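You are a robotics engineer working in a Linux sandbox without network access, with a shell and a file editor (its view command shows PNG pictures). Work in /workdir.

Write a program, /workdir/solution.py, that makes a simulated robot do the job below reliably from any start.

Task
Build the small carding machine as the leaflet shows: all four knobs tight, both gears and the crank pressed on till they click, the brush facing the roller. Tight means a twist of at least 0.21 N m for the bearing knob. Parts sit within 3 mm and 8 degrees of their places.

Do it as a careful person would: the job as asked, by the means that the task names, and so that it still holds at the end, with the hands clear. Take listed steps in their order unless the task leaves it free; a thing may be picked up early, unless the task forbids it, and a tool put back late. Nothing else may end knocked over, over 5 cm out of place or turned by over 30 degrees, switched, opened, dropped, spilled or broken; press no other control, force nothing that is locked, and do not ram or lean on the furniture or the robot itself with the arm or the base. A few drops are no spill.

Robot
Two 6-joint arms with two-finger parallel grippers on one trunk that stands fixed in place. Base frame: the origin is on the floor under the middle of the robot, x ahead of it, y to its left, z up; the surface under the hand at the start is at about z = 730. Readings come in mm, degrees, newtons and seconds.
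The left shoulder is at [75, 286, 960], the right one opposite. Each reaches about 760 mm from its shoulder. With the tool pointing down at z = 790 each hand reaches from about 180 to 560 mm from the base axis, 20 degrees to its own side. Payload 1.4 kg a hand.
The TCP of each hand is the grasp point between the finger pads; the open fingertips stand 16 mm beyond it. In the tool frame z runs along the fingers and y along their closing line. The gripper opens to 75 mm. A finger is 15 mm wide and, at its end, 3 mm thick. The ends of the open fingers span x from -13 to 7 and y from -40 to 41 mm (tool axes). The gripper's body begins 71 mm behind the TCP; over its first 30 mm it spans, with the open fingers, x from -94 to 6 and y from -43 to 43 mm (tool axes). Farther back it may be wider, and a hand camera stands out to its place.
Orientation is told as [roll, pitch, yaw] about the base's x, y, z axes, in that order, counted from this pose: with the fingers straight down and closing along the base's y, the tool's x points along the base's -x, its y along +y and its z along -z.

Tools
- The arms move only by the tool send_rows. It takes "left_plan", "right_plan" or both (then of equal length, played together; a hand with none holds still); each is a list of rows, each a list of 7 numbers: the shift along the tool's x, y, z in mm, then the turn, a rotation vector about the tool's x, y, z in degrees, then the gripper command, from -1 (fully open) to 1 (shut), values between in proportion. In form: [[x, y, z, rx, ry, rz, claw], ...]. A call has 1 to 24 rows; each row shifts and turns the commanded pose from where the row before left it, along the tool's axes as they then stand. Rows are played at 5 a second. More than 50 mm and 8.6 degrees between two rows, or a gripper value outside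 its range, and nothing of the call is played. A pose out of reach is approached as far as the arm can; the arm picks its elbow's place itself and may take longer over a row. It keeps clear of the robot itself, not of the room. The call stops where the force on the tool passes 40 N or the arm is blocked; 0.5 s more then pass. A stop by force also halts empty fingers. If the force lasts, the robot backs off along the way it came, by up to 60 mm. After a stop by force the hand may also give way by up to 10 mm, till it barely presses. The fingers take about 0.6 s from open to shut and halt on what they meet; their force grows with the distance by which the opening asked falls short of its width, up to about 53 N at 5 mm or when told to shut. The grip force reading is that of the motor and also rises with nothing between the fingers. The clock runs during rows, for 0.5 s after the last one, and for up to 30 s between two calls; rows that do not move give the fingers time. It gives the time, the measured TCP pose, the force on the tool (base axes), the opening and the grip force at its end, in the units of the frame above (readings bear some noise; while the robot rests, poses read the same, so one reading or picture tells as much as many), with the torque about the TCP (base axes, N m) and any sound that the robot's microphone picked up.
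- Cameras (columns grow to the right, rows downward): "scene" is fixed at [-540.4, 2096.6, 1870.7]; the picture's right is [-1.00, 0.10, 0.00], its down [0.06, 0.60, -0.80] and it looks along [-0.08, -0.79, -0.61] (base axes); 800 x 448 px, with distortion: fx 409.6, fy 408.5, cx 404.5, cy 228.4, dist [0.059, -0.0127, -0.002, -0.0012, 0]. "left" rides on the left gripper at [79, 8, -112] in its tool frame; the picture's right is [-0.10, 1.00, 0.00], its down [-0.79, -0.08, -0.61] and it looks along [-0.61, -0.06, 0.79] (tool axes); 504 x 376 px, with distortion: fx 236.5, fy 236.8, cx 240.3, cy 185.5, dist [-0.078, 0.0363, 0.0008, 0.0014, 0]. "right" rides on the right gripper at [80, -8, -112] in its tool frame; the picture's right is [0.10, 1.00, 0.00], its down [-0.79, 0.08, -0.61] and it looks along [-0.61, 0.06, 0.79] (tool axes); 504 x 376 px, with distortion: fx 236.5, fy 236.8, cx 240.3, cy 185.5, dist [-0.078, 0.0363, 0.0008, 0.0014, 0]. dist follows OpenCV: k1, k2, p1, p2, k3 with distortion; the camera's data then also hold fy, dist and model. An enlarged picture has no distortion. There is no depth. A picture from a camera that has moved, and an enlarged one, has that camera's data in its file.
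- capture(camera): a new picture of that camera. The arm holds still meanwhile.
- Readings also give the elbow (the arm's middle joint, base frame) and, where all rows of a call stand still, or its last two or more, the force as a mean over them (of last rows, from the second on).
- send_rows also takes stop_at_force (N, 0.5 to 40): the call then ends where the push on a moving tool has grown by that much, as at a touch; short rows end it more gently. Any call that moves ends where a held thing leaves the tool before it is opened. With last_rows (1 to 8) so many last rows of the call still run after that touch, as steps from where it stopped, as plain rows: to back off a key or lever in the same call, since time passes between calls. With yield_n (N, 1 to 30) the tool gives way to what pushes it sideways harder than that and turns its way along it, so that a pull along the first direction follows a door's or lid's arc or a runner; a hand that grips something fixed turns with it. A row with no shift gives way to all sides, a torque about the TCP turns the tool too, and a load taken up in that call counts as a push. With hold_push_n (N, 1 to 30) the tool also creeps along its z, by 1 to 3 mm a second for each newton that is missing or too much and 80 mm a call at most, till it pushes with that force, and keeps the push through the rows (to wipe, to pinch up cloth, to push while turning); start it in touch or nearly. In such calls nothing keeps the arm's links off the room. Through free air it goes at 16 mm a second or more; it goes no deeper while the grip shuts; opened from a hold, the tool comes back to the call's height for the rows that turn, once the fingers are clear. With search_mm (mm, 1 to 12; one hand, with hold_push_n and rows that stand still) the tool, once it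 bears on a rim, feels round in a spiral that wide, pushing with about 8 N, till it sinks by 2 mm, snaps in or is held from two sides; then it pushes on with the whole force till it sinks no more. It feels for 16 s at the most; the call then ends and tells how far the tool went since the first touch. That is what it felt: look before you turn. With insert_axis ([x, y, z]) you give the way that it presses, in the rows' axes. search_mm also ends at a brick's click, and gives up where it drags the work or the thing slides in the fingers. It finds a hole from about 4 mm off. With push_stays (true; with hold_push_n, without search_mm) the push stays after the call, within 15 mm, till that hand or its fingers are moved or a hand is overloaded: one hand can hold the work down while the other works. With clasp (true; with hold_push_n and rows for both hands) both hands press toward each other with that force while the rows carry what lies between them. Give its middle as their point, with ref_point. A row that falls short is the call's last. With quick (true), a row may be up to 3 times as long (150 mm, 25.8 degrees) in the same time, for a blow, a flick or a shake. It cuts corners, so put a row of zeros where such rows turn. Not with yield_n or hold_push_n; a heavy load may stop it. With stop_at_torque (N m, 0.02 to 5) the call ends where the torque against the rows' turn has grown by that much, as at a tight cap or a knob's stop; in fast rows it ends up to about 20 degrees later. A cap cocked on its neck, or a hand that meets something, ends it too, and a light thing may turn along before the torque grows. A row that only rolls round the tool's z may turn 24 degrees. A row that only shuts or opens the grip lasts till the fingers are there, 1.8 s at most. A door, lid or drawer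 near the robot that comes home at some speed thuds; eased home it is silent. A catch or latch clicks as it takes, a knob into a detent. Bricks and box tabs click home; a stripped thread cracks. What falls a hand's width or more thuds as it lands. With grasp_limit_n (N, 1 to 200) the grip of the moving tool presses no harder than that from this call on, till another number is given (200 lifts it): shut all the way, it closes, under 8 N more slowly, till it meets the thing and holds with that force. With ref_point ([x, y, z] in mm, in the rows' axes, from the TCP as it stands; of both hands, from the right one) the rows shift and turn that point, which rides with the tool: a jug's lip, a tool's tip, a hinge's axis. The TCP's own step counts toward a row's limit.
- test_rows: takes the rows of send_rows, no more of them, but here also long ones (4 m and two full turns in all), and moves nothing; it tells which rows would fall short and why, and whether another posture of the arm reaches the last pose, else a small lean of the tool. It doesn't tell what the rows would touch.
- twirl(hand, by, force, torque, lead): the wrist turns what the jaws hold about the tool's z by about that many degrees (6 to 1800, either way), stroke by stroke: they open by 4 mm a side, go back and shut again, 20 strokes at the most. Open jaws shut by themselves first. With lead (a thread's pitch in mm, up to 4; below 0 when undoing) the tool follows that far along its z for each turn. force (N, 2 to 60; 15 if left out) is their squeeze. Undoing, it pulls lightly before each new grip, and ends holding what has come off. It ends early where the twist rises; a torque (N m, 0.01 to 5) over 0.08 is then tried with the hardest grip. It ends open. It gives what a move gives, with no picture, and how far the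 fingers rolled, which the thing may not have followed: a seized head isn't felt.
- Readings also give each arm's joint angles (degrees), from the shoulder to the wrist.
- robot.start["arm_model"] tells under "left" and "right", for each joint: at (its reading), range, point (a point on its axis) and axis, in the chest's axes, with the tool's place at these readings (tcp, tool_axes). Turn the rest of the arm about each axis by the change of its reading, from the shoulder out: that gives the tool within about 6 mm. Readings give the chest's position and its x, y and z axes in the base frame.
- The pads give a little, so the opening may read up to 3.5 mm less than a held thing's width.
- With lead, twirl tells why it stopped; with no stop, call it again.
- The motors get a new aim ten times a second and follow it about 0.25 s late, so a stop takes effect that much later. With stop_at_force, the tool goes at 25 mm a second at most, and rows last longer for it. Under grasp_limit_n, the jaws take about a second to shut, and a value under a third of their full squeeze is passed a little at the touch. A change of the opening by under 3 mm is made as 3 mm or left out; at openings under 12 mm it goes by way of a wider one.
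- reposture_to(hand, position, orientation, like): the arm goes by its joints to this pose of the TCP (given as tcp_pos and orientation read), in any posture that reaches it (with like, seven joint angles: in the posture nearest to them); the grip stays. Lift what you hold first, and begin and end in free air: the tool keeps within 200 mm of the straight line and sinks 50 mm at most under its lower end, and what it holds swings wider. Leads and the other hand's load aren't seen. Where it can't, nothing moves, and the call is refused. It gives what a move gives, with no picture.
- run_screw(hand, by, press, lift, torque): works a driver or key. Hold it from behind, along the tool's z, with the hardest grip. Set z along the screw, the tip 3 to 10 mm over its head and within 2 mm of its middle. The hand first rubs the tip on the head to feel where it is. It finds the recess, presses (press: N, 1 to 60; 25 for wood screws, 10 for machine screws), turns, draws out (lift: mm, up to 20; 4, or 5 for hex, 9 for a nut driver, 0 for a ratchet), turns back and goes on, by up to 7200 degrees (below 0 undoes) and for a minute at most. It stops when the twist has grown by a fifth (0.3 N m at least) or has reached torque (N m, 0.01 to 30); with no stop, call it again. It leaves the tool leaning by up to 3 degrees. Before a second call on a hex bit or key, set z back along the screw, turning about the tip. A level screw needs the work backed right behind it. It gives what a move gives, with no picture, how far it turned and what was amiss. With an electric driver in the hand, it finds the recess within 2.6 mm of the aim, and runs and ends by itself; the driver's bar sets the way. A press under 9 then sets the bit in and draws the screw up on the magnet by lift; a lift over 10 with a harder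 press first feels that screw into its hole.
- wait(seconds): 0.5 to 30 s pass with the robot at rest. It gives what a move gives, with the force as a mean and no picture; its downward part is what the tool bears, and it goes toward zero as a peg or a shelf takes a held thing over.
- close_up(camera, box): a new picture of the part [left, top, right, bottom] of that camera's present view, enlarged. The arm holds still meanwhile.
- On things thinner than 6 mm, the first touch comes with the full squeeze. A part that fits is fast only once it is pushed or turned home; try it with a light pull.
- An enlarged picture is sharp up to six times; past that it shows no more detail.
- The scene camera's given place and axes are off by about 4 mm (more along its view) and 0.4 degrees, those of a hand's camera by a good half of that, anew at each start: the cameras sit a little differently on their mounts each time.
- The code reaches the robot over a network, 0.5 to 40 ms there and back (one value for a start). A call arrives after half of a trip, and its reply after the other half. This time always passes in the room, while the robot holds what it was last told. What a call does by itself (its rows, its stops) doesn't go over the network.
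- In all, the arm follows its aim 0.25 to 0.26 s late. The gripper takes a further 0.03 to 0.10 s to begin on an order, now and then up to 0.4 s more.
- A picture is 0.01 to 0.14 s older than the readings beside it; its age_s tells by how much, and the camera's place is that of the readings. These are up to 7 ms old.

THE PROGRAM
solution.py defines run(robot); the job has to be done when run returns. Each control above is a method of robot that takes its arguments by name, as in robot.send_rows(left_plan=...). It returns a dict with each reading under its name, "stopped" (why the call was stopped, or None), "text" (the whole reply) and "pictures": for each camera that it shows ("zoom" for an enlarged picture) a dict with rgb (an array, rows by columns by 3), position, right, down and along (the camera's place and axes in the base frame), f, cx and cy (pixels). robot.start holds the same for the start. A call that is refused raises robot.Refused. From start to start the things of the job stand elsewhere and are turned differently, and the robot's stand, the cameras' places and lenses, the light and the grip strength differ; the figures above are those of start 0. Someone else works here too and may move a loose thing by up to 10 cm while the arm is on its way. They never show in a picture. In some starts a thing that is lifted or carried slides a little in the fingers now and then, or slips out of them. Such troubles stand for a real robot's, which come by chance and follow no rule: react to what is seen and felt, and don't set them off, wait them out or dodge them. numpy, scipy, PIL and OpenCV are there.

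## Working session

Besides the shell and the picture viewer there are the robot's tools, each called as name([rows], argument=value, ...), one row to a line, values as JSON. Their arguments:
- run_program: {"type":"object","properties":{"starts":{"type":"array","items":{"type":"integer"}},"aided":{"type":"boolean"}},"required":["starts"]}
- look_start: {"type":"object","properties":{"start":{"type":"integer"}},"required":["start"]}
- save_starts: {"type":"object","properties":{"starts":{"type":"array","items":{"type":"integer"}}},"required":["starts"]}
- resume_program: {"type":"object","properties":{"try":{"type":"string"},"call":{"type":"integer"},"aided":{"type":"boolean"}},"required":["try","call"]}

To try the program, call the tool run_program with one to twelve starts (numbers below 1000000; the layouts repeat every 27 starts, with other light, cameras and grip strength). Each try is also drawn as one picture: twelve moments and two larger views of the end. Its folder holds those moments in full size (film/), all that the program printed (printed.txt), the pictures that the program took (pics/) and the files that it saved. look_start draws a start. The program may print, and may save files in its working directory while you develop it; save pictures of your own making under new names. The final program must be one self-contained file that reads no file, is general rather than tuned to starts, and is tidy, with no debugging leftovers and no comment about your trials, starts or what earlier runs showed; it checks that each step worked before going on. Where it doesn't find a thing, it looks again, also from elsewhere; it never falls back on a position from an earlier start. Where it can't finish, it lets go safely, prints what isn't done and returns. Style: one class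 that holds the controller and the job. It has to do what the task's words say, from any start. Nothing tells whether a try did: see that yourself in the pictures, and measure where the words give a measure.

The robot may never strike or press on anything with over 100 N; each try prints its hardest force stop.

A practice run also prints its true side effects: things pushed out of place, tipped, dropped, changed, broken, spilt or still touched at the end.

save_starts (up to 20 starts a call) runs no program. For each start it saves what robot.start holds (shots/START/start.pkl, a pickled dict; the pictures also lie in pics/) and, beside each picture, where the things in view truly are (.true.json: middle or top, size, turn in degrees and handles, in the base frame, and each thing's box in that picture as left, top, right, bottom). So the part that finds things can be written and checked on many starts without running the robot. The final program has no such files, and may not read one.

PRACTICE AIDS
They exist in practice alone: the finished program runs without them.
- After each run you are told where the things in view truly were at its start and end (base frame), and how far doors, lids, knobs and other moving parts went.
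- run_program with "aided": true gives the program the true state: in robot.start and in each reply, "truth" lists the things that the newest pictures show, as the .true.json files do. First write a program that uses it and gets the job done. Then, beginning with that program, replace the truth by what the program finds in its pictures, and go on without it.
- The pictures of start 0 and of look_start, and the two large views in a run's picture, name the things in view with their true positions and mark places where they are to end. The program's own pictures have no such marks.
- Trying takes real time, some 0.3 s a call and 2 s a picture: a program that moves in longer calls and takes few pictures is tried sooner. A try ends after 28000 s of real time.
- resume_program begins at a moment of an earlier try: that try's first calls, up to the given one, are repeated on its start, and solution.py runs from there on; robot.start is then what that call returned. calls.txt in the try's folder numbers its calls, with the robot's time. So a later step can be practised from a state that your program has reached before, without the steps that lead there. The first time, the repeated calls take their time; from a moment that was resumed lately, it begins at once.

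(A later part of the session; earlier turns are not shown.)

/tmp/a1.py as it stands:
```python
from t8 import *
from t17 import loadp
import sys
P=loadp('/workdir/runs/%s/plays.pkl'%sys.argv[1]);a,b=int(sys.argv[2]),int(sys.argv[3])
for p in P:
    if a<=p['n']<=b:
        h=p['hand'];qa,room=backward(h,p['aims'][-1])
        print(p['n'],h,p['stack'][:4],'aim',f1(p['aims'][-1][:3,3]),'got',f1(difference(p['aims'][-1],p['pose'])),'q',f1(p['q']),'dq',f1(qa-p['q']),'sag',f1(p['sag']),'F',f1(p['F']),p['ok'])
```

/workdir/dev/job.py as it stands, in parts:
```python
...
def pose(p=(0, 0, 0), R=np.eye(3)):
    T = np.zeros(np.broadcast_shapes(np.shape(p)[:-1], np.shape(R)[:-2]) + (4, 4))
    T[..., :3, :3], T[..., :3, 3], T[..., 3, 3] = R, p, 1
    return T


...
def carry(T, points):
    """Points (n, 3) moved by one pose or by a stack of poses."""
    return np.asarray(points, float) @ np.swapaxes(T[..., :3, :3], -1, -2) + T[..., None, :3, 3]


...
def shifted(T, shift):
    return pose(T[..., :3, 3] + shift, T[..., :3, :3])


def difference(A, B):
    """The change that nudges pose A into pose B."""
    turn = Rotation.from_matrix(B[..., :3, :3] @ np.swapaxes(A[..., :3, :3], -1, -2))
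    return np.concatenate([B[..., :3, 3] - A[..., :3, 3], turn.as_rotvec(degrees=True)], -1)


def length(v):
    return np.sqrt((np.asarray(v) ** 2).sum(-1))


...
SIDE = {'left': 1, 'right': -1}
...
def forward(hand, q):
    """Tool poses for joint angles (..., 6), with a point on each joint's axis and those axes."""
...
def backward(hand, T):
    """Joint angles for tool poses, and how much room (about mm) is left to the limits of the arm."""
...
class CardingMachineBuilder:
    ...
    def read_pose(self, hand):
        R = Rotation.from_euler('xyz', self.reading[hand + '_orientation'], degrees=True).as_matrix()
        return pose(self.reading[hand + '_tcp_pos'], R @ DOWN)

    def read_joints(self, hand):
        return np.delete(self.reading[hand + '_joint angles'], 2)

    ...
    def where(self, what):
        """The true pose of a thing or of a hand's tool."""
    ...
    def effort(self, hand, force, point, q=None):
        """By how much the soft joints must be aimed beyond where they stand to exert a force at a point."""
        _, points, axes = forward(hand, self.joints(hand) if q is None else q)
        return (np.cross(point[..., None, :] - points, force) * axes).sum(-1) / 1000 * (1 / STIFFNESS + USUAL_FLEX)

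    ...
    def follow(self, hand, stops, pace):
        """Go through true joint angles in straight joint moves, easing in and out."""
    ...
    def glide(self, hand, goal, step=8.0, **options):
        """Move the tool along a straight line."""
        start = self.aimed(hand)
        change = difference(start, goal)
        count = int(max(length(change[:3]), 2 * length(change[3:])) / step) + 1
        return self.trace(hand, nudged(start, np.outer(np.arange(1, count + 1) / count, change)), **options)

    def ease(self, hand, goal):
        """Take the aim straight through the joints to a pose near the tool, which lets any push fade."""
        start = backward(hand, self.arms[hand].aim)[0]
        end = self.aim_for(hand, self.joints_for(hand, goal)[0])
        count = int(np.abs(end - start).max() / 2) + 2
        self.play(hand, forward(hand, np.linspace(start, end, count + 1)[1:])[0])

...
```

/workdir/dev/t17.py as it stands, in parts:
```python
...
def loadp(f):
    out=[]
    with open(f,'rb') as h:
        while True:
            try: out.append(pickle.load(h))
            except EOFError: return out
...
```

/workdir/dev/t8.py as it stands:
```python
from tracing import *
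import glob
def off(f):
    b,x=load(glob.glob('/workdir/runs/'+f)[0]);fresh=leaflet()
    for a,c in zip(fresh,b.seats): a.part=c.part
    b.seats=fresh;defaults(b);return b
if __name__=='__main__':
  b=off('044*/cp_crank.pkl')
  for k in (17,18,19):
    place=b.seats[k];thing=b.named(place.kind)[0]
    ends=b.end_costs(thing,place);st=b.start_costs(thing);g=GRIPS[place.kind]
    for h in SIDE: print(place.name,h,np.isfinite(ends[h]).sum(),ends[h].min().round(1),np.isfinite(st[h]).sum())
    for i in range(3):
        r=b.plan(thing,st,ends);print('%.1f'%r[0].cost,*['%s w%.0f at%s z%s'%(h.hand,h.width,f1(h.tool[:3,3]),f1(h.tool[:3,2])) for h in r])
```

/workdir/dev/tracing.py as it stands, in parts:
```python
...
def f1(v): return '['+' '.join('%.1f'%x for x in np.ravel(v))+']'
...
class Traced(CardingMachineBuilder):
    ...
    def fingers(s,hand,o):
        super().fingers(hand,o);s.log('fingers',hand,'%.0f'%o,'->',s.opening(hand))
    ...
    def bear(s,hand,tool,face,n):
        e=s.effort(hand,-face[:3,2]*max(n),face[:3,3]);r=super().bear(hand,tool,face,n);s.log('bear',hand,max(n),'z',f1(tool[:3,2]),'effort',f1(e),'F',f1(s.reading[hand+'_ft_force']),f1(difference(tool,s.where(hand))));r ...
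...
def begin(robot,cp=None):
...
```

View /workdir/pics/sheet.png

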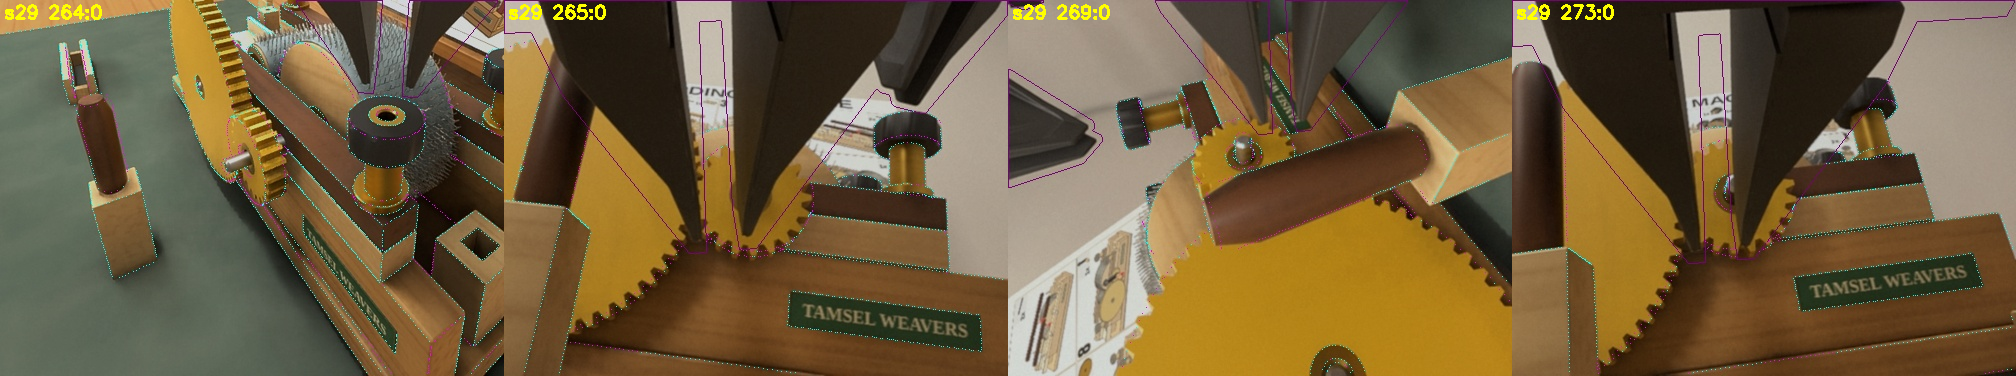

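```bash
cd /workdir/dev; export PYTHONPATH=/workdir/dev:$PYTHONPATH; python3 /tmp/a1.py 056_start29 1455 1526 | grep " left " | cut -c1-260; n=$(grep -n "CHECKPOINT small gear$" ../runs/056_start29/log.txt | cut -d: -f1); sed -n "$((n-14)),+14p" ../runs/056_start29/log.txt | cut -c1-330; sed -n 1455,1477p ../runs/056_start29/calls.txt | cut -c1-260
```

```text
1455 left ['trace', 'trace', 'glide', 'go_to'] aim [556.9 75.5 905.5] got [-0.3 -2.0 4.4 -0.3 -0.3 -0.0] q [16.9 43.4 67.4 38.1 54.6 -42.3] dq [-0.2 0.4 0.1 0.0 0.1 -0.3] sag [0.0 0.0 0.0 0.0 0.0 0.0] F [-0.2 0.1 0.9] True
1461 left ['trace', 'trace', 'glide', 'settle'] aim [556.5 75.0 896.4] got [-1.2 -0.9 2.1 -0.3 -0.1 0.0] q [16.9 43.7 69.4 36.0 54.6 -42.3] dq [-0.1 0.5 -0.5 0.3 0.2 -0.3] sag [0.0 0.0 0.0 0.0 0.0 0.0] F [3.0 -1.2 0.8] True
1462 left ['trace', 'trace', 'glide', 'settle'] aim [557.4 75.6 893.1] got [-1.5 -1.4 2.1 -0.6 -0.2 0.1] q [16.9 44.0 69.7 35.4 54.6 -42.3] dq [-0.1 0.6 -0.9 0.9 0.4 -0.5] sag [-0.0 0.3 -0.6 0.6 0.2 -0.2] F [0.1 0.1 0.5] True
1463 left ['trace', 'trace', 'glide', 'settle'] aim [557.8 76.1 889.8] got [-1.9 -2.5 2.7 -0.4 -0.3 0.1] q [17.1 44.1 70.0 35.1 55.1 -42.4] dq [-0.3 0.9 -1.3 1.1 0.1 -0.6] sag [-0.0 0.6 -1.1 1.0 0.3 -0.4] F [5.5 -1.3 0.5] True
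1464 left ['trace', 'trace', 'glide', 'settle'] aim [558.2 77.1 889.4] got [-1.9 -0.9 1.7 -0.2 -0.0 0.2] q [16.7 44.5 69.5 35.8 54.8 -42.6] dq [-0.1 0.7 -1.0 0.6 0.1 -0.5] sag [-0.2 0.8 -1.3 1.3 0.1 -0.5] F [-2.4 0.3 -0.3] True
1465 left ['trace', 'trace', 'glide', 'settle'] aim [558.4 76.1 889.3] got [-2.0 -0.3 1.5 -0.1 0.2 0.2] q [16.8 44.6 69.4 35.8 54.9 -42.6] dq [-0.1 0.5 -0.7 0.2 -0.0 -0.4] sag [-0.1 0.7 -1.1 0.9 0.0 -0.5] F [-2.3 0.1 0.4] True
1470 left ['trace', 'trace', 'bear', 'bear'] aim [462.5 134.6 761.2] got [94.6 -61.2 128.7 -18.8 -25.8 -3.1] q [16.8 44.5 70.1 34.4 54.2 -42.7] dq [-0.1 10.6 5.0 14.8 10.9 -0.1] sag [-0.1 0.7 -1.1 0.9 0.0 -0.5] F [-1.7 -0.5 1.2] None
1471 left ['trace', 'trace', 'bear', 'bear'] aim [484.2 121.8 781.6] got [77.4 -51.1 111.6 -15.8 -22.0 -3.2] q [16.9 44.7 69.5 33.7 53.8 -42.8] dq [-0.2 8.4 4.3 12.9 9.2 -0.0] sag [-0.1 0.7 -1.1 0.9 0.0 -0.5] F [1.9 -0.4 0.1] None
1472 left ['trace', 'trace', 'bear', 'bear'] aim [500.6 112.0 798.8] got [54.2 -34.5 82.8 -10.3 -16.0 -1.9] q [16.9 45.1 70.1 35.4 55.8 -42.8] dq [-0.2 6.5 2.7 9.2 5.5 -0.2] sag [-0.1 0.7 -1.1 0.9 0.0 -0.5] F [3.4 -2.3 18.2] True
1475 left ['ease', 'press', 'f', 'fit_part'] aim [558.3 76.0 889.4] got [-1.4 -0.3 1.0 0.1 -0.4 0.2] q [16.9 44.4 69.8 35.3 55.2 -42.9] dq [-0.2 0.7 -1.1 0.7 -0.4 -0.1] sag [-0.1 0.7 -1.1 0.9 0.0 -0.5] F [4.5 -1.0 1.4] True
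1477 left ['ease', 'press', 'f', 'fit_part'] aim [558.2 76.1 903.5] got [-7.6 4.5 -8.3 1.8 1.9 0.7] q [16.9 44.5 67.4 40.2 56.3 -42.8] dq [-0.2 0.0 -0.8 -1.4 -1.5 -0.3] sag [-0.1 0.7 -1.1 0.9 0.0 -0.5] F [-2.9 0.9 -1.3] True
1496 left ['trace', 'trace', 'glide', 'go_to'] aim [552.5 81.9 917.8] got [-8.5 4.6 -12.7 2.5 2.7 0.7] q [17.1 45.4 62.1 48.2 58.2 -43.0] dq [-0.4 -0.8 -0.2 -2.1 -1.9 -0.3] sag [-0.1 0.7 -1.1 0.9 0.0 -0.5] F [-6.5 1.5 -1.1] True
1497 left ['follow', 'go_to', 'post_watcher', 'engage'] aim [476.9 -49.5 918.0] got [-6.2 6.1 -16.8 2.5 2.8 0.6] q [39.4 36.6 79.5 26.4 89.0 2.1] dq [-0.0 -1.7 0.6 -2.7 -0.5 -0.4] sag [0.0 0.0 0.0 0.0 0.0 0.0] F [-4.5 3.3 -1.1] True
1519 left ['follow', 'go_to', 'rest', 'press'] aim [274.5 315.8 1015.0] got [-4.2 -3.5 9.9 2.6 2.6 0.8] q [-1.0 -15.6 106.9 74.8 93.3 1.3] dq [-3.1 -1.8 3.8 -4.6 -3.6 -3.1] sag [0.0 0.0 0.0 0.0 0.0 0.0] F [1.7 -0.9 1.4] True
1526 left ['fingers', 'fingers', 'ready', 'press'] aim [274.5 315.8 1015.0] got [-4.3 -3.5 9.9 2.6 2.6 0.8] q [-1.0 -15.6 106.9 74.8 93.3 1.3] dq [-3.1 -1.8 3.8 -4.6 -3.6 -3.1] sag [0.0 0.0 0.0 0.0 0.0 0.0] F [0.3 -0.1 -0.5] True
1450  2203   look#254 lr cam [-0.1 -0.9 -0.7] [-0.1 -0.1 0.0] | frame 0.71/259  | large gear 0.61/127 [0.0 0.0 0.0 0.0 0.0 0.0]
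1450  2203  offset short [5.5] entry 10.5 aside [0.3]
1450  2203  > press large gear large gear
1453  2210   fingers left 12 -> 11.8
1456  2212   look#255 l cam [0.4 0.4 0.7] | frame 0.43/114  | large gear 0.30/86 [0.1 -0.0 -0.1 -0.0 -0.0 0.0]
1457  2214   fingers right 12 -> 12.2
1460  2220   look#256 r cam [-0.9 1.1 -0.2] | frame 0.87/96  | large gear 0.60/57 [0.2 0.2 -0.4 -0.0 -0.1 0.1]
1465  2224   settle left 5 miss [-0.2 0.9 0.3]
1469  2227   settle right 4 miss [-1.7 -0.9 -0.8]
1472  2234   bear left 16.25 z [0.2 -0.7 -0.7] effort [-0.0 6.5 4.1 8.5 6.5 0.0] F [3.4 -2.3 18.2] [-1.8 2.7 -8.9 1.2 0.7 0.3]
1474       ODD send_rows {'heard': 'snap'}
1474  2237   bear right 27.0 z [1.0 -0.1 -0.2] effort [-5.4 -2.1 -4.1 -9.6 -6.6 0.0] F [0.5 2.1 1.2] [-1.3 -3.9 -1.1 -0.1 0.1 0.2]
1477  2241 > mount small gear
1477  2241  real 2368 {'close_up': 179, 'send_rows': 1530}
1477  2241  CHECKPOINT small gear
1455 2212.1 s send_rows
1456 2212.1 s close_up
1457 2213.6 s send_rows
1458 2217.9 s send_rows
1459 2219.8 s send_rows
1460 2219.8 s close_up
1461 2221.1 s send_rows
1462 2221.8 s send_rows
1463 2222.7 s send_rows
1464 2223.4 s send_rows
1465 2224.2 s send_rows
1466 2225.1 s send_rows
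1467 2225.8 s send_rows
1468 2226.5 s send_rows
1469 2227.2 s send_rows
1470 2229.4 s send_rows
1471 2231.6 s send_rows
1472 2233.5 s send_rows
1473 2234.4 s send_rows
1474 2237.3 s send_rows
1475 2239.0 s send_rows
1476 2240.2 s send_rows
1477 2241.3 s send_rows
```

```bash
cd /workdir/dev; export PYTHONPATH=/workdir/dev:$PYTHONPATH; cat > /tmp/a2.py <<'EOF'
from t8 import *
from t17 import loadp
import glob
for f in sorted(glob.glob('/workdir/runs/05[56]*/plays.pkl')):
    for p in loadp(f):
        if 'bear' in p['stack'] and len(p['aims'])==7:
            h=p['hand'];A=p['aims'];qa=backward(h,A)[0]
            d=difference(A[0],A[-1]);st=difference(A[:-1],A[1:])
            print(f[14:25],p['n'],h[0],'ok' if p['ok'] else '--','disp %.0f %.0f'%(length(d[:3]),length(d[3:])),'step %.0f'%length(st[:,:3]).max(),'q',f1(p['q0']),'dq',f1(qa[-1]-qa[0]),'moved %.0f'%length((p['pose']-forward(h,p['q0'])[0])[:3,3]),'F%.0f'%p['F'][2])
EOF
python3 /tmp/a2.py | cut -c1-200; grep -h "STOP\|blocked" ../runs/056_start46/log.txt | head -5
```

```text
055_start33 1117 l ok disp 142 29 step 29 q [1.1 21.5 105.9 23.4 53.9 -48.4] dq [-0.0 7.8 6.0 12.5 11.5 -0.1] moved 14 F25
055_start33 1178 r ok disp 158 29 step 33 q [26.0 40.6 74.5 36.8 50.4 -56.6] dq [0.0 9.4 6.0 10.6 12.2 0.1] moved 15 F24
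055_start33 1182 r ok disp 159 29 step 33 q [25.7 40.2 75.1 36.2 50.0 -56.7] dq [0.0 9.4 6.1 10.8 12.6 0.0] moved 17 F26
055_start33 1211 r ok disp 159 29 step 33 q [26.1 40.6 74.9 36.5 50.5 -56.5] dq [0.0 9.4 6.0 10.8 12.0 0.3] moved 13 F25
055_start33 1301 r ok disp 159 29 step 33 q [26.0 40.6 75.0 36.2 50.2 -56.6] dq [-0.0 9.4 6.0 10.7 12.3 0.2] moved 13 F24
055_start43 1029 l ok disp 134 27 step 28 q [21.1 28.2 94.7 36.3 49.3 -59.0] dq [-0.0 8.1 5.8 9.8 12.9 0.9] moved 12 F23
055_start43 1089 r ok disp 82 14 step 17 q [20.2 31.8 83.8 52.3 91.9 10.2] dq [0.0 7.6 4.9 1.4 0.8 -0.2] moved 6 F26
055_start43 1194 r ok disp 83 14 step 17 q [20.0 31.7 84.2 51.7 91.4 9.5] dq [0.0 7.6 4.9 1.5 1.0 -0.2] moved 6 F25
055_start46 1198 l ok disp 99 17 step 20 q [-3.6 38.7 73.4 61.6 60.7 -72.7] dq [-0.0 8.2 5.0 2.0 7.5 -0.2] moved 9 F25
055_start46 1259 r -- disp 181 32 step 38 q [31.6 54.9 51.1 45.0 52.9 -54.2] dq [0.0 10.6 6.4 13.2 11.0 0.4] moved 2 F2
055_start46 1285 r -- disp 185 32 step 39 q [31.2 54.9 51.1 45.2 53.1 -54.0] dq [0.0 10.6 6.5 13.2 11.4 0.2] moved 4 F2
055_start46 1312 r -- disp 182 32 step 38 q [31.3 55.0 50.4 45.9 53.1 -54.4] dq [0.0 10.6 6.5 13.2 11.3 0.3] moved 3 F0
055_start46 1338 r -- disp 182 32 step 38 q [31.2 55.4 49.6 46.5 53.0 -54.6] dq [0.0 10.6 6.4 13.1 11.5 0.2] moved 3 F1
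055_start46 1364 r -- disp 184 32 step 39 q [31.3 55.3 50.2 46.1 53.2 -54.1] dq [0.0 10.6 6.4 13.2 11.3 0.3] moved 2 F3
055_start46 1393 r -- disp 182 32 step 38 q [31.2 55.1 50.6 45.6 53.3 -54.0] dq [0.0 10.6 6.5 13.3 11.4 0.2] moved 2 F1
055_start49 1051 l ok disp 138 28 step 29 q [14.6 21.9 105.9 27.4 51.0 -53.0] dq [-0.1 7.8 5.9 12.2 12.3 -0.1] moved 14 F22
055_start49 1116 r ok disp 112 22 step 23 q [21.0 26.6 93.0 42.2 64.8 -46.7] dq [0.0 7.9 5.5 7.5 6.3 -0.1] moved 11 F25
055_start49 1235 r ok disp 112 22 step 23 q [20.8 27.1 92.9 41.8 64.4 -46.8] dq [0.0 7.9 5.5 7.4 6.5 -0.2] moved 10 F25
055_start5/ 1514 l ok disp 132 25 step 28 q [5.5 32.8 88.6 38.9 50.7 -57.8] dq [-0.0 8.4 5.6 8.4 12.5 -0.5] moved 11 F25
055_start5/ 1576 r ok disp 141 26 step 30 q [23.7 49.6 55.7 56.1 64.0 -47.6] dq [0.0 9.8 6.0 9.2 6.9 0.1] moved 10 F26
055_start5/ 1706 r ok disp 141 26 step 30 q [24.0 49.7 55.5 56.2 64.0 -47.9] dq [0.0 9.8 6.0 9.2 6.6 0.2] moved 10 F24
056_start28 1024 l ok disp 66 6 step 13 q [12.3 37.1 75.8 64.5 91.1 10.7] dq [0.0 7.1 4.1 -5.3 1.3 -0.0] moved 7 F25
056_start28 1089 r ok disp 108 18 step 22 q [31.2 45.6 62.0 64.2 59.0 -69.3] dq [0.0 8.7 5.1 2.1 8.4 -0.9] moved 8 F26
056_start28 1181 r ok disp 108 18 step 22 q [31.2 45.7 61.8 64.4 59.2 -69.2] dq [0.0 8.7 5.1 2.1 8.3 -0.8] moved 8 F26
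056_start29 1470 l -- disp 170 31 step 36 q [16.8 44.6 69.4 35.8 54.9 -42.6] dq [-0.0 9.9 6.3 13.1 10.2 0.3] moved 3 F1
056_start29 1471 l -- disp 139 26 step 37 q [16.8 44.5 70.1 34.4 54.2 -42.7] dq [-0.1 8.6 3.6 12.2 8.8 -0.1] moved 6 F0
056_start29 1472 l ok disp 120 22 step 42 q [16.9 44.7 69.5 33.7 53.8 -42.8] dq [-0.2 6.9 3.3 10.9 7.5 -0.2] moved 15 F18
056_start35 1352 l -- disp 176 33 step 37 q [17.6 43.8 70.7 33.4 56.9 -46.3] dq [0.0 10.0 6.5 14.2 10.3 0.4] moved 3 F0
056_start35 1353 l -- disp 146 27 step 40 q [17.6 44.1 70.6 32.9 56.0 -46.5] dq [0.0 8.4 4.3 13.0 9.0 -0.3] moved 3 F-0
056_start35 1354 l ok disp 123 23 step 43 q [17.7 43.9 70.8 32.4 55.8 -47.1] dq [-0.1 7.2 3.0 11.4 7.5 0.2] moved 12 F18
056_start38 997 l ok disp 132 26 step 27 q [21.7 27.6 95.8 34.3 49.7 -61.4] dq [-0.0 8.0 5.6 9.0 12.9 0.4] moved 11 F25
056_start38 1056 r ok disp 84 14 step 17 q [20.4 28.7 88.3 47.2 89.7 4.4] dq [-0.0 7.4 4.9 1.7 0.5 -0.1] moved 7 F25
056_start38 1060 r ok disp 83 14 step 17 q [20.3 28.9 88.2 47.2 89.6 4.4] dq [-0.0 7.4 4.9 1.6 0.6 -0.1] moved 7 F25
056_start38 1219 r ok disp 83 13 step 17 q [20.5 29.7 86.9 47.3 89.5 3.8] dq [-0.0 7.4 4.9 1.2 0.6 -0.1] moved 5 F24
056_start40 1267 l ok disp 129 24 step 27 q [5.3 32.4 88.3 38.5 48.9 -63.6] dq [-0.1 8.2 5.4 7.1 12.5 -0.2] moved 13 F24
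056_start40 1330 r ok disp 143 26 step 30 q [25.8 46.5 60.9 51.5 68.4 -43.3] dq [0.0 9.7 6.0 9.6 6.1 0.2] moved 11 F25
056_start40 1428 r ok disp 143 26 step 30 q [25.8 46.3 61.3 51.2 68.4 -43.3] dq [0.0 9.7 6.0 9.7 6.1 0.2] moved 11 F26
056_start42 1153 l ok disp 139 26 step 29 q [17.4 37.1 80.2 41.7 45.1 -62.9] dq [-0.0 8.7 5.7 8.0 13.8 0.3] moved 13 F23
056_start42 1216 r ok disp 114 21 step 24 q [12.4 36.1 78.5 52.0 62.0 -57.5] dq [0.0 8.5 5.5 5.9 8.3 -0.4] moved 10 F26
056_start46 1189 l ok disp 115 22 step 24 q [-2.7 32.6 83.7 48.6 64.4 -53.4] dq [-0.1 8.3 5.6 7.0 7.3 0.2] moved 11 F25
056_start46 1256 r -- disp 194 35 step 41 q [32.8 48.6 62.7 32.5 61.1 -38.2] dq [0.0 10.6 6.8 16.4 8.1 -0.0] moved 3 F0
056_start46 1257 r -- disp 161 29 step 44 q [32.7 48.5 63.8 31.2 60.3 -38.7] dq [-0.2 8.2 5.9 13.4 7.5 0.1] moved 2 F1
056_start46 1258 r -- disp 134 25 step 45 q [32.8 47.8 65.6 29.0 60.3 -38.4] dq [-0.4 7.3 3.1 13.4 6.1 -0.1] moved 4 F0
056_start46 1288 r -- disp 195 35 step 41 q [32.5 48.6 62.9 32.1 60.7 -38.5] dq [0.0 10.6 6.8 16.4 8.4 -0.2] moved 4 F1
056_start46 1289 r -- disp 159 29 step 41 q [32.4 48.2 64.8 30.2 60.3 -38.8] dq [0.7 9.3 3.6 15.2 7.3 0.1] moved 1 F2
056_start46 1290 r -- disp 130 23 step 41 q [32.6 48.5 63.8 31.2 61.1 -38.6] dq [0.5 7.3 3.6 11.4 5.1 -0.1] moved 3 F1
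056_start46 1318 r -- disp 197 35 step 42 q [32.4 48.6 63.4 31.7 60.8 -38.7] dq [0.0 10.6 6.8 16.5 8.4 -0.1] moved 3 F1
056_start46 1319 r -- disp 156 28 step 37 q [32.5 47.9 65.5 29.4 60.1 -38.6] dq [-0.2 9.7 2.9 14.7 6.4 -0.0] moved 3 F0
056_start46 1320 r -- disp 129 23 step 39 q [32.3 48.4 64.6 29.4 59.7 -38.5] dq [-0.0 7.5 2.7 11.9 5.7 -0.3] moved 2 F0
056_start46 1348 r -- disp 197 35 step 42 q [32.4 48.8 63.2 31.8 60.8 -38.5] dq [0.0 10.6 6.8 16.4 8.4 -0.1] moved 3 F1
056_start46 1349 r -- disp 159 29 step 40 q [32.3 47.5 66.5 27.7 59.8 -38.5] dq [0.2 9.8 2.8 15.9 6.1 -0.1] moved 3 F2
056_start46 1350 r -- disp 130 23 step 40 q [32.3 48.4 65.1 28.5 59.4 -38.4] dq [0.2 7.3 3.0 12.3 5.4 -0.2] moved 5 F1
056_start46 1378 r -- disp 195 35 step 41 q [32.4 48.9 63.0 31.9 60.6 -38.4] dq [0.0 10.6 6.8 16.4 8.5 -0.2] moved 1 F2
056_start46 1379 r -- disp 157 28 step 40 q [32.5 49.0 62.9 31.9 60.4 -38.3] dq [0.4 8.6 5.1 13.3 6.9 0.0] moved 1 F1
056_start46 1380 r -- disp 130 23 step 41 q [32.4 48.8 63.4 31.2 60.3 -38.3] dq [0.5 7.2 3.7 11.5 5.8 -0.1] moved 6 F-1
056_start51 1254 l ok disp 147 28 step 31 q [11.6 33.5 87.8 34.1 51.1 -54.7] dq [-0.1 8.7 6.0 11.2 11.8 0.2] moved 11 F25
056_start51 1325 r ok disp 126 23 step 26 q [20.2 43.9 65.2 54.1 66.6 -50.7] dq [0.0 9.2 5.7 7.0 6.3 -0.1] moved 11 F26
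056_start51 1409 r ok disp 127 23 step 26 q [20.4 44.0 65.1 54.2 66.5 -50.9] dq [0.0 9.2 5.7 7.0 6.1 -0.1] moved 10 F25
 787  1089   STOP left row 8 (left hand): the torque grew by the amount asked; the commanded F [-1.1 0.3 0.6] [0.2 0.2 -0.8]  q [3.9 44.5 70.0 36.7 101.3 24.1]
 896  1313   STOP left row 17 (left hand): the torque grew by the amount asked; the commande F [-0.8 0.6 0.7] [-0.5 0.1 -0.1]  q [15.2 53.7 60.1 32.9 49.9 -39.9]
 999  1514   STOP left row 9 (left hand): the torque grew by the amount asked; the commanded F [-0.8 1.0 -0.5] [0.1 -0.3 -0.1]  q [1.2 43.7 67.5 61.4 97.0 49.5]
1099  1710   STOP left row 15 (left hand): the torque grew by the amount asked; the commande F [0.2 -0.2 1.4] [0.2 -0.9 0.4]  q [23.8 32.6 93.5 16.7 74.7 -14.6]
```

```bash
cd /workdir/dev; export PYTHONPATH=/workdir/dev:$PYTHONPATH; cat > /tmp/a2.py <<'EOF'
from t8 import *
from t17 import loadp
import glob
R=[]
for f in sorted(glob.glob('/workdir/runs/05[2-6]*/plays.pkl')):
    last=None
    for p in loadp(f):
        if 'bear' in p['stack'] and len(p['aims'])==7:
            h=p['hand'];A=p['aims'];qa=backward(h,A)[0]
            retry=last is not None and last['n']==p['n']-1 and not last['ok'];last=p
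            if not retry: R.append((np.abs(qa[-1]-p['q0']).max(),f[14:25],p['n'],'ok' if p['ok'] else '--',f1(qa[-1]-p['q0']),f1(qa[-1]-p['q']) if p['ok'] else '','%.0f'%length(difference(A[-1],forward(h,p['q0'])[0])[:3])))
for r in sorted(R)[-32:]: print(*r[1:])
print('pushes')
R=[]
for f in sorted(glob.glob('/workdir/runs/05[2-6]*/plays.pkl')):
    for p in loadp(f):
        if 'bear' in p['stack'] and len(p['aims'])>=13:
            h=p['hand'];A=p['aims'];qa=backward(h,A)[0]
            R.append((np.abs(qa[6]-p['q0']).max(),f[14:25],p['n'],'ok' if p['ok'] else '--',f1(qa[6]-p['q0'])))
for r in sorted(R)[-8:]: print(*r[1:])
EOF
python3 /tmp/a2.py | cut -c1-200
```

```text
056_start46 1189 ok [-0.0 9.0 4.8 7.2 7.0 -0.3] [0.1 8.2 4.4 6.7 6.0 -0.3] 114
056_start28 1181 ok [-0.3 9.0 4.8 2.2 8.1 -0.5] [-0.3 8.4 4.6 1.9 7.3 -0.1] 109
055_start5/ 1706 ok [0.4 9.1 7.6 8.0 6.7 0.7] [-0.0 8.4 7.4 7.1 5.0 0.5] 142
056_start51 1325 ok [0.0 9.2 6.3 6.3 6.1 0.5] [0.0 8.8 5.5 5.8 5.4 0.4] 129
056_start40 1330 ok [-0.1 9.3 7.2 8.3 6.3 0.9] [-0.2 9.0 6.0 8.4 5.5 0.9] 144
055_start5/ 1576 ok [0.0 9.5 6.5 8.7 7.3 0.5] [-0.3 8.5 6.9 7.3 5.8 0.5] 141
056_start40 1428 ok [-0.2 10.0 5.8 9.3 6.2 1.0] [-0.2 9.2 5.6 8.4 5.5 1.0] 143
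055_start46 1364 -- [-0.1 10.7 6.9 10.8 9.6 0.1]  178
055_start46 1285 -- [0.0 10.8 6.7 10.5 10.0 -0.2]  178
055_start33 1211 ok [-0.4 9.0 7.2 9.4 11.8 0.9] [-0.4 8.5 6.1 9.3 11.6 1.2] 160
055_start33 1178 ok [-0.3 9.1 7.4 9.0 12.0 1.1] [-0.5 8.7 5.9 9.2 11.4 1.0] 161
055_start5/ 1514 ok [-0.0 8.4 6.0 8.1 12.2 -0.9] [-0.0 7.9 5.3 7.8 11.4 -0.7] 133
056_start51 1254 ok [0.1 8.3 6.9 10.1 12.2 1.2] [-0.0 7.7 6.3 9.7 11.3 1.4] 148
055_start43 1029 ok [-0.0 7.8 6.7 9.3 12.5 1.0] [-0.3 7.3 5.9 9.1 11.3 0.3] 136
056_start40 1267 ok [-0.3 8.3 5.6 7.1 12.6 -0.8] [-0.3 7.5 4.7 7.4 11.8 -0.5] 130
055_start33 1301 ok [-0.2 9.0 7.0 9.8 12.6 0.9] [-0.5 8.2 6.7 8.9 11.8 1.2] 161
055_start33 1117 ok [-0.1 8.0 5.7 12.8 10.9 -0.4] [-0.3 6.9 5.1 12.2 9.8 -0.4] 142
055_start46 1312 -- [0.2 10.8 6.3 12.8 11.2 0.6]  181
055_start33 1182 ok [0.0 9.5 6.8 9.7 12.8 1.1] [-0.3 8.3 6.5 8.3 11.8 1.1] 163
055_start49 1051 ok [-0.5 8.2 5.5 12.9 12.1 -1.2] [-0.5 7.0 5.6 11.2 10.9 -0.7] 140
055_start46 1338 -- [0.2 11.1 6.0 13.0 11.0 0.3]  181
056_start38 997 ok [-0.5 7.9 5.7 9.2 13.0 -0.1] [-0.7 7.4 4.9 9.0 12.1 -0.5] 133
056_start42 1153 ok [-0.2 9.2 5.2 8.8 13.1 -0.8] [-0.3 8.2 4.9 8.2 11.9 -0.4] 141
056_start29 1470 -- [-0.1 10.5 5.7 13.4 10.2 -0.2]  170
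055_start46 1393 -- [0.1 11.3 5.2 14.0 10.6 0.3]  180
056_start46 1348 -- [0.1 10.6 7.3 14.4 6.9 -0.1]  192
056_start46 1256 -- [-0.3 10.2 8.5 15.2 8.2 -0.5]  199
056_start46 1318 -- [-0.2 11.1 6.3 15.3 7.5 -0.2]  192
056_start35 1352 -- [0.0 10.8 5.4 15.5 10.1 -0.5]  178
055_start46 1259 -- [0.2 12.2 3.4 15.6 9.7 -0.3]  179
056_start46 1288 -- [0.6 11.0 6.9 16.2 8.5 -0.3]  197
056_start46 1378 -- [0.5 10.8 6.4 16.5 8.4 0.0]  194
pushes
056_start42 1155 ok [-5.8 -1.6 -4.0 -17.2 5.0 0.2]
055_start43 1031 ok [-5.9 -1.5 -4.0 -17.7 8.9 -1.1]
056_start35 1356 ok [-5.7 -1.3 -5.2 -18.1 1.4 -0.7]
056_start38 1062 ok [-9.5 -1.9 -3.8 -18.3 19.0 -0.9]
055_start33 1119 ok [-9.0 -0.9 -4.7 -19.6 20.8 0.2]
055_start49 1053 ok [-6.7 -1.4 -5.7 -21.3 19.3 0.7]
056_start28 1026 ok [-8.9 -1.5 -4.5 -17.1 22.2 0.7]
054_start43 1053 ok [-5.8 -2.0 -6.6 -20.1 22.5 1.2]
```

```bash
cd /workdir; cat > solution.py <<'EOF'
import sys;sys.path.insert(0,'/workdir/dev')
from tracing import *
def run(robot):
    b=begin(robot,None);h='right'
    R=forward(h,[10,48.6,62.9,32.1,60.7,-38.5])[0][:3,:3]
    b.fingers(h,12)
    T=pose([575,-390,800],R)
    b.follow(h,[backward(h,T)[0]],1)
    try: b.glide(h,shifted(T,-90*Z),3,stop_at_force=8)
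    except Trouble as e: print('touch',e)
    T=b.where(h);print(f1(T[:3,3]),f1(b.read_joints(h)))
    face=pose(carry(T,[[0,0,16]])[0])
    def test(name,calls):
        b.ease(h,shifted(T,20*Z));b.arms[h].aim=b.read_pose(h);b.glide(h,T,4)
        q0=b.read_joints(h)
        for n in calls:
            t=b.reading['time_s']
            e=b.effort(h,-Z*max(n),face[:3,3])
            try: b.bear(h,T,face,np.array(n,float));r='ok'
            except Trouble: r=b.reading['stopped']
            print(name,max(n),len(n),'disp %.0f'%length((forward(h,q0+e)[0]-T)[:3,3]),f1(e),'dt %.1f'%(b.reading['time_s']-t),'F',f1(b.reading[h+'_ft_force']),r)
            if r!='ok': break
    L=np.linspace
    test('a',[L(5,16,6)]);test('b',[L(5,20,6)]);test('c',[L(5,25,6)]);test('d',[L(2,25,14)])
    test('e',[L(3,13,4),L(15,19,3),L(21,25,3),[25,25],L(27,31,3)]);test('f',[L(5,30,6)]);test('g',[np.r_[L(5,25,6),25,25,25,22]])
    test('h',[L(5,16,6)]);test('i',[np.r_[L(5,30,6),30,20,10,0]])
    b.ease(h,shifted(T,40*Z))
EOF
```

```text
(no output)
```

run_program(starts=[28])

```text
start 28: the program ran to its end; ended at 65 s after 35 calls; force stops 0; side effects: none; picture: runs/057_start28/film.png
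truly, at the start (base frame, mm): feed chute middle [361.0, 179.0, 749.0], turned 0.0 degrees; bearing block middle [395.0, 478.0, 747.0], turned 0.0 degrees; bearing cap middle [395.0, -238.0, 746.0], turned 0.0 degrees; brass washer middle [260.0, 30.0, 749.0], turned -90.0 degrees; brass washer middle [260.0, -20.0, 749.0], turned -90.0 degrees; bearing block middle [384.0, 559.0, 747.0], turned -2.0 degrees; bearing cap middle [395.0, -286.0, 746.0], turned 0.0 degrees; brass washer middle [260.0, -70.0, 749.0], turned -90.0 degrees; brass washer middle [260.0, -120.0, 749.0], turned -90.0 degrees; large carding roller middle [467.0, 377.0, 798.0], turned -90.0 degrees; small carding roller middle [474.0, -143.0, 768.0], turned -90.0 degrees; packer brush middle [332.0, 46.0, 756.0], turned 37.0 degrees; batt pick middle [335.0, 125.0, 793.0], turned -90.0 degrees; bearing knob middle [251.0, 392.0, 755.0], turned 120.0 degrees; bearing knob middle [252.0, 323.0, 755.0], turned 139.0 degrees; bearing knob middle [395.0, 245.0, 755.0], turned -97.0 degrees
truly, at the end (base frame, mm): feed chute middle [361.0, 179.0, 749.0], turned 0.0 degrees; bearing block middle [395.0, 478.0, 747.0], turned 0.0 degrees; bearing cap middle [395.0, -238.0, 746.0], turned 0.0 degrees; brass washer middle [260.0, 30.0, 749.0], turned -90.0 degrees; brass washer middle [260.0, -20.0, 749.0], turned -90.0 degrees; bearing block middle [384.0, 559.0, 747.0], turned -2.0 degrees; bearing cap middle [395.0, -286.0, 746.0], turned 0.0 degrees; brass washer middle [260.0, -70.0, 749.0], turned -90.0 degrees; brass washer middle [260.0, -120.0, 749.0], turned -90.0 degrees; large carding roller middle [467.0, 377.0, 798.0], turned -90.0 degrees; small carding roller middle [474.0,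 -143.0, 768.0], turned -90.0 degrees; packer brush middle [332.0, 46.0, 756.0], turned 37.0 degrees; batt pick middle [335.0, 125.0, 793.0], turned -90.0 degrees; bearing knob middle [251.0, 392.0, 755.0], turned 120.0 degrees; bearing knob middle [252.0, 323.0, 755.0], turned 139.0 degrees; bearing knob middle [395.0, 245.0, 755.0], turned -97.0 degrees
touch stopped in row 24 (right hand): the force on the tool changed by as much as was asked
[574.8 -389.4 739.5] [-18.9 59.5 75.3 26.8 47.0 -70.7]
a 16.0 6 disp 92 [0.0 6.1 3.3 5.4 9.1 0.2] dt 1.8 F [0.2 -1.0 17.1] ok
b 20.0 6 disp 118 [0.0 7.7 4.2 7.2 11.4 0.2] dt 1.7 F [0.5 -0.6 19.4] ok
c 25.0 6 disp 150 [0.0 9.6 5.2 8.9 14.4 0.3] dt 1.8 F [0.2 0.2 25.1] ok
d 25.0 14 disp 152 [0.0 9.6 5.2 8.9 14.7 0.4] dt 3.9 F [1.3 -1.2 0.7] stopped in row 14 (right hand): the arm was blocked (hand on something outside); the commanded pose is now the measured one
e 13.0 4 disp 77 [0.0 5.0 2.7 4.7 7.5 0.2] dt 1.3 F [1.1 -0.1 15.3] ok
e 19.0 3 disp 116 [0.0 7.3 3.9 6.8 11.1 0.4] dt 1.1 F [0.6 -1.1 20.9] ok
e 25.0 3 disp 155 [0.0 9.6 5.2 9.1 14.5 0.6] dt 1.2 F [-0.1 -0.6 26.2] ok
e 25 2 disp 155 [0.0 9.6 5.2 9.0 14.4 0.8] dt 0.9 F [0.1 0.3 26.5] ok
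e 31.0 3 disp 192 [0.0 11.9 6.4 11.1 17.9 1.0] dt 1.4 F [-1.2 0.3 0.7] stopped in row 3 (right hand): the arm was blocked (hand on something outside); the commanded pose is now the measured one
f 30.0 6 disp 185 [0.0 11.5 6.3 10.7 16.8 0.5] dt 2.3 F [-0.3 -0.7 2.7] stopped in row 6 (right hand): the arm was blocked (hand on something outside); the commanded pose is now the measured one
g 25.0 10 disp 151 [0.0 9.6 5.2 8.7 14.2 0.1] dt 2.6 F [-0.4 -1.1 23.9] ok
h 16.0 6 disp 88 [0.0 6.1 3.3 5.5 9.2 0.0] dt 1.7 F [1.0 -1.6 16.4] ok
i 30.0 10 disp 182 [0.0 11.5 6.3 10.7 17.2 0.4] dt 3.1 F [-3.4 2.9 0.8] ok
```

```bash
cd /workdir/dev; export PYTHONPATH=/workdir/dev:$PYTHONPATH; cat > /tmp/a3.py <<'EOF'
from t8 import *
from t17 import loadp
import glob
for f in sorted(glob.glob('/workdir/runs/056*/plays.pkl')):
    P=loadp(f)
    for h in SIDE:
        D=[(p['n'],difference(p['aims'][-1],p['pose'])) for p in P if p['hand']==h and p['stack'][0]=='follow' and p['ok'] and p['load'] not in('large roller','small roller')]
        n=np.array([d[0] for d in D]);d=np.array([d[1] for d in D])
        k=np.array_split(np.arange(len(n)),4)
        print(f[18:25],h[0],len(n),*['%s/%.0f'%(f1(d[i,3:].mean(0)),np.median(length(d[i,:3]))) for i in k],'sd',f1(np.diff(d,axis=0).std(0)/1.41),'max %.0f'%length(d[:,:3]).max())
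EOF
python3 /tmp/a3.py
```

```text
start28 l 74 [-0.1 -0.0 -0.1]/2 [0.1 -0.1 -0.1]/2 [0.0 0.2 0.3]/3 [0.2 0.2 0.4]/4 sd [1.2 1.5 1.7 0.3 0.2 0.3] max 7
start28 r 60 [-0.1 -0.0 -0.1]/2 [-0.2 0.0 0.0]/2 [-0.0 -0.1 0.3]/2 [-0.0 -0.1 0.5]/2 sd [1.5 1.3 1.4 0.2 0.3 0.2] max 5
start29 l 101 [0.1 0.1 -0.0]/2 [0.3 0.0 0.0]/2 [0.2 0.1 0.3]/3 [2.3 2.4 0.8]/11 sd [1.8 3.2 7.3 0.3 0.3 0.3] max 20
start29 r 88 [-0.0 0.2 0.1]/2 [0.0 0.1 0.0]/3 [-0.0 0.1 0.2]/4 [0.0 0.2 1.1]/4 sd [2.2 1.7 2.0 0.2 0.3 0.2] max 9
start35 l 108 [-0.0 0.0 -0.0]/3 [-0.1 0.2 -0.1]/3 [0.0 0.2 0.4]/3 [1.9 2.1 0.9]/11 sd [1.7 2.7 6.7 0.3 0.3 0.3] max 17
start35 r 85 [-0.1 -0.0 0.1]/2 [-0.1 -0.1 -0.0]/2 [-0.1 -0.1 0.1]/3 [0.3 0.1 0.7]/4 sd [1.6 1.5 1.8 0.2 0.3 0.3] max 7
start38 l 74 [0.1 0.0 0.1]/2 [0.1 0.1 0.2]/2 [-0.1 0.3 0.3]/3 [-0.5 -0.2 0.6]/5 sd [1.8 1.6 1.9 0.3 0.2 0.3] max 10
start38 r 87 [0.0 -0.0 0.0]/2 [-0.0 0.1 0.1]/2 [-0.1 0.2 0.1]/2 [2.0 -5.2 -0.1]/4 sd [4.5 2.1 8.4 0.6 1.3 0.2] max 95
start40 l 81 [0.0 -0.1 -0.1]/2 [0.1 -0.1 -0.2]/4 [-0.1 0.0 0.2]/4 [-0.1 0.3 0.1]/3 sd [1.4 1.4 2.1 0.3 0.3 0.3] max 10
start40 r 83 [0.0 -0.0 -0.1]/2 [-0.0 0.0 -0.1]/3 [-0.0 0.2 0.2]/3 [-0.2 0.3 0.6]/3 sd [1.4 1.3 2.1 0.2 0.2 0.3] max 8
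start42 l 77 [-0.2 -0.5 -0.1]/3 [-0.9 -1.7 -0.2]/7 [-0.4 -0.7 0.1]/5 [0.1 0.1 0.5]/3 sd [1.8 1.5 3.7 0.3 0.3 0.3] max 14
start42 r 77 [-0.3 -0.0 -0.1]/3 [-0.2 -0.0 -0.1]/5 [-0.2 0.0 0.3]/3 [-0.2 0.1 -0.2]/2 sd [1.2 1.3 1.7 0.3 0.3 0.2] max 7
start44 l 34 [0.0 -0.0 0.0]/2 [0.1 0.1 0.1]/3 [-0.1 0.0 -0.0]/1 [0.1 -0.0 -0.0]/2 sd [1.0 1.1 1.8 0.3 0.3 0.3] max 4
start44 r 26 [-0.0 0.0 -0.1]/2 [-0.2 -0.0 -0.0]/2 [-0.2 -0.1 0.1]/2 [-0.2 -0.0 -0.1]/2 sd [1.7 1.6 1.2 0.2 0.3 0.4] max 4
start46 l 99 [0.1 -0.1 -0.1]/2 [0.1 -0.2 -0.2]/3 [-0.0 0.1 0.2]/2 [0.4 0.3 0.9]/5 sd [1.4 1.4 1.8 0.3 0.2 0.3] max 12
start46 r 66 [-0.1 -0.0 -0.1]/2 [-0.0 0.1 -0.1]/2 [0.4 -0.2 0.3]/5 [-1.2 0.7 -0.4]/7 sd [1.9 1.9 4.6 0.5 0.5 0.3] max 17
start48 l 40 [0.1 0.1 0.0]/2 [0.1 -0.0 -0.0]/2 [0.0 0.1 -0.0]/2 [0.1 0.0 -0.0]/2 sd [1.0 0.9 1.3 0.3 0.2 0.2] max 4
start48 r 32 [0.0 -0.1 0.1]/2 [-0.1 -0.1 0.0]/3 [0.1 -0.0 0.1]/1 [-0.1 0.0 0.0]/2 sd [1.4 1.3 1.4 0.3 0.2 0.2] max 5
start51 l 84 [0.0 0.0 0.0]/2 [0.0 -0.1 0.1]/3 [-0.1 -0.1 0.2]/4 [-0.0 0.1 -0.6]/3 sd [1.6 1.9 1.8 0.3 0.2 0.2] max 8
start51 r 83 [-0.0 -0.0 -0.1]/2 [-0.0 0.0 -0.1]/3 [-0.1 -0.0 0.0]/3 [-0.1 -0.1 0.4]/3 sd [1.6 1.3 2.1 0.3 0.3 0.2] max 7
```

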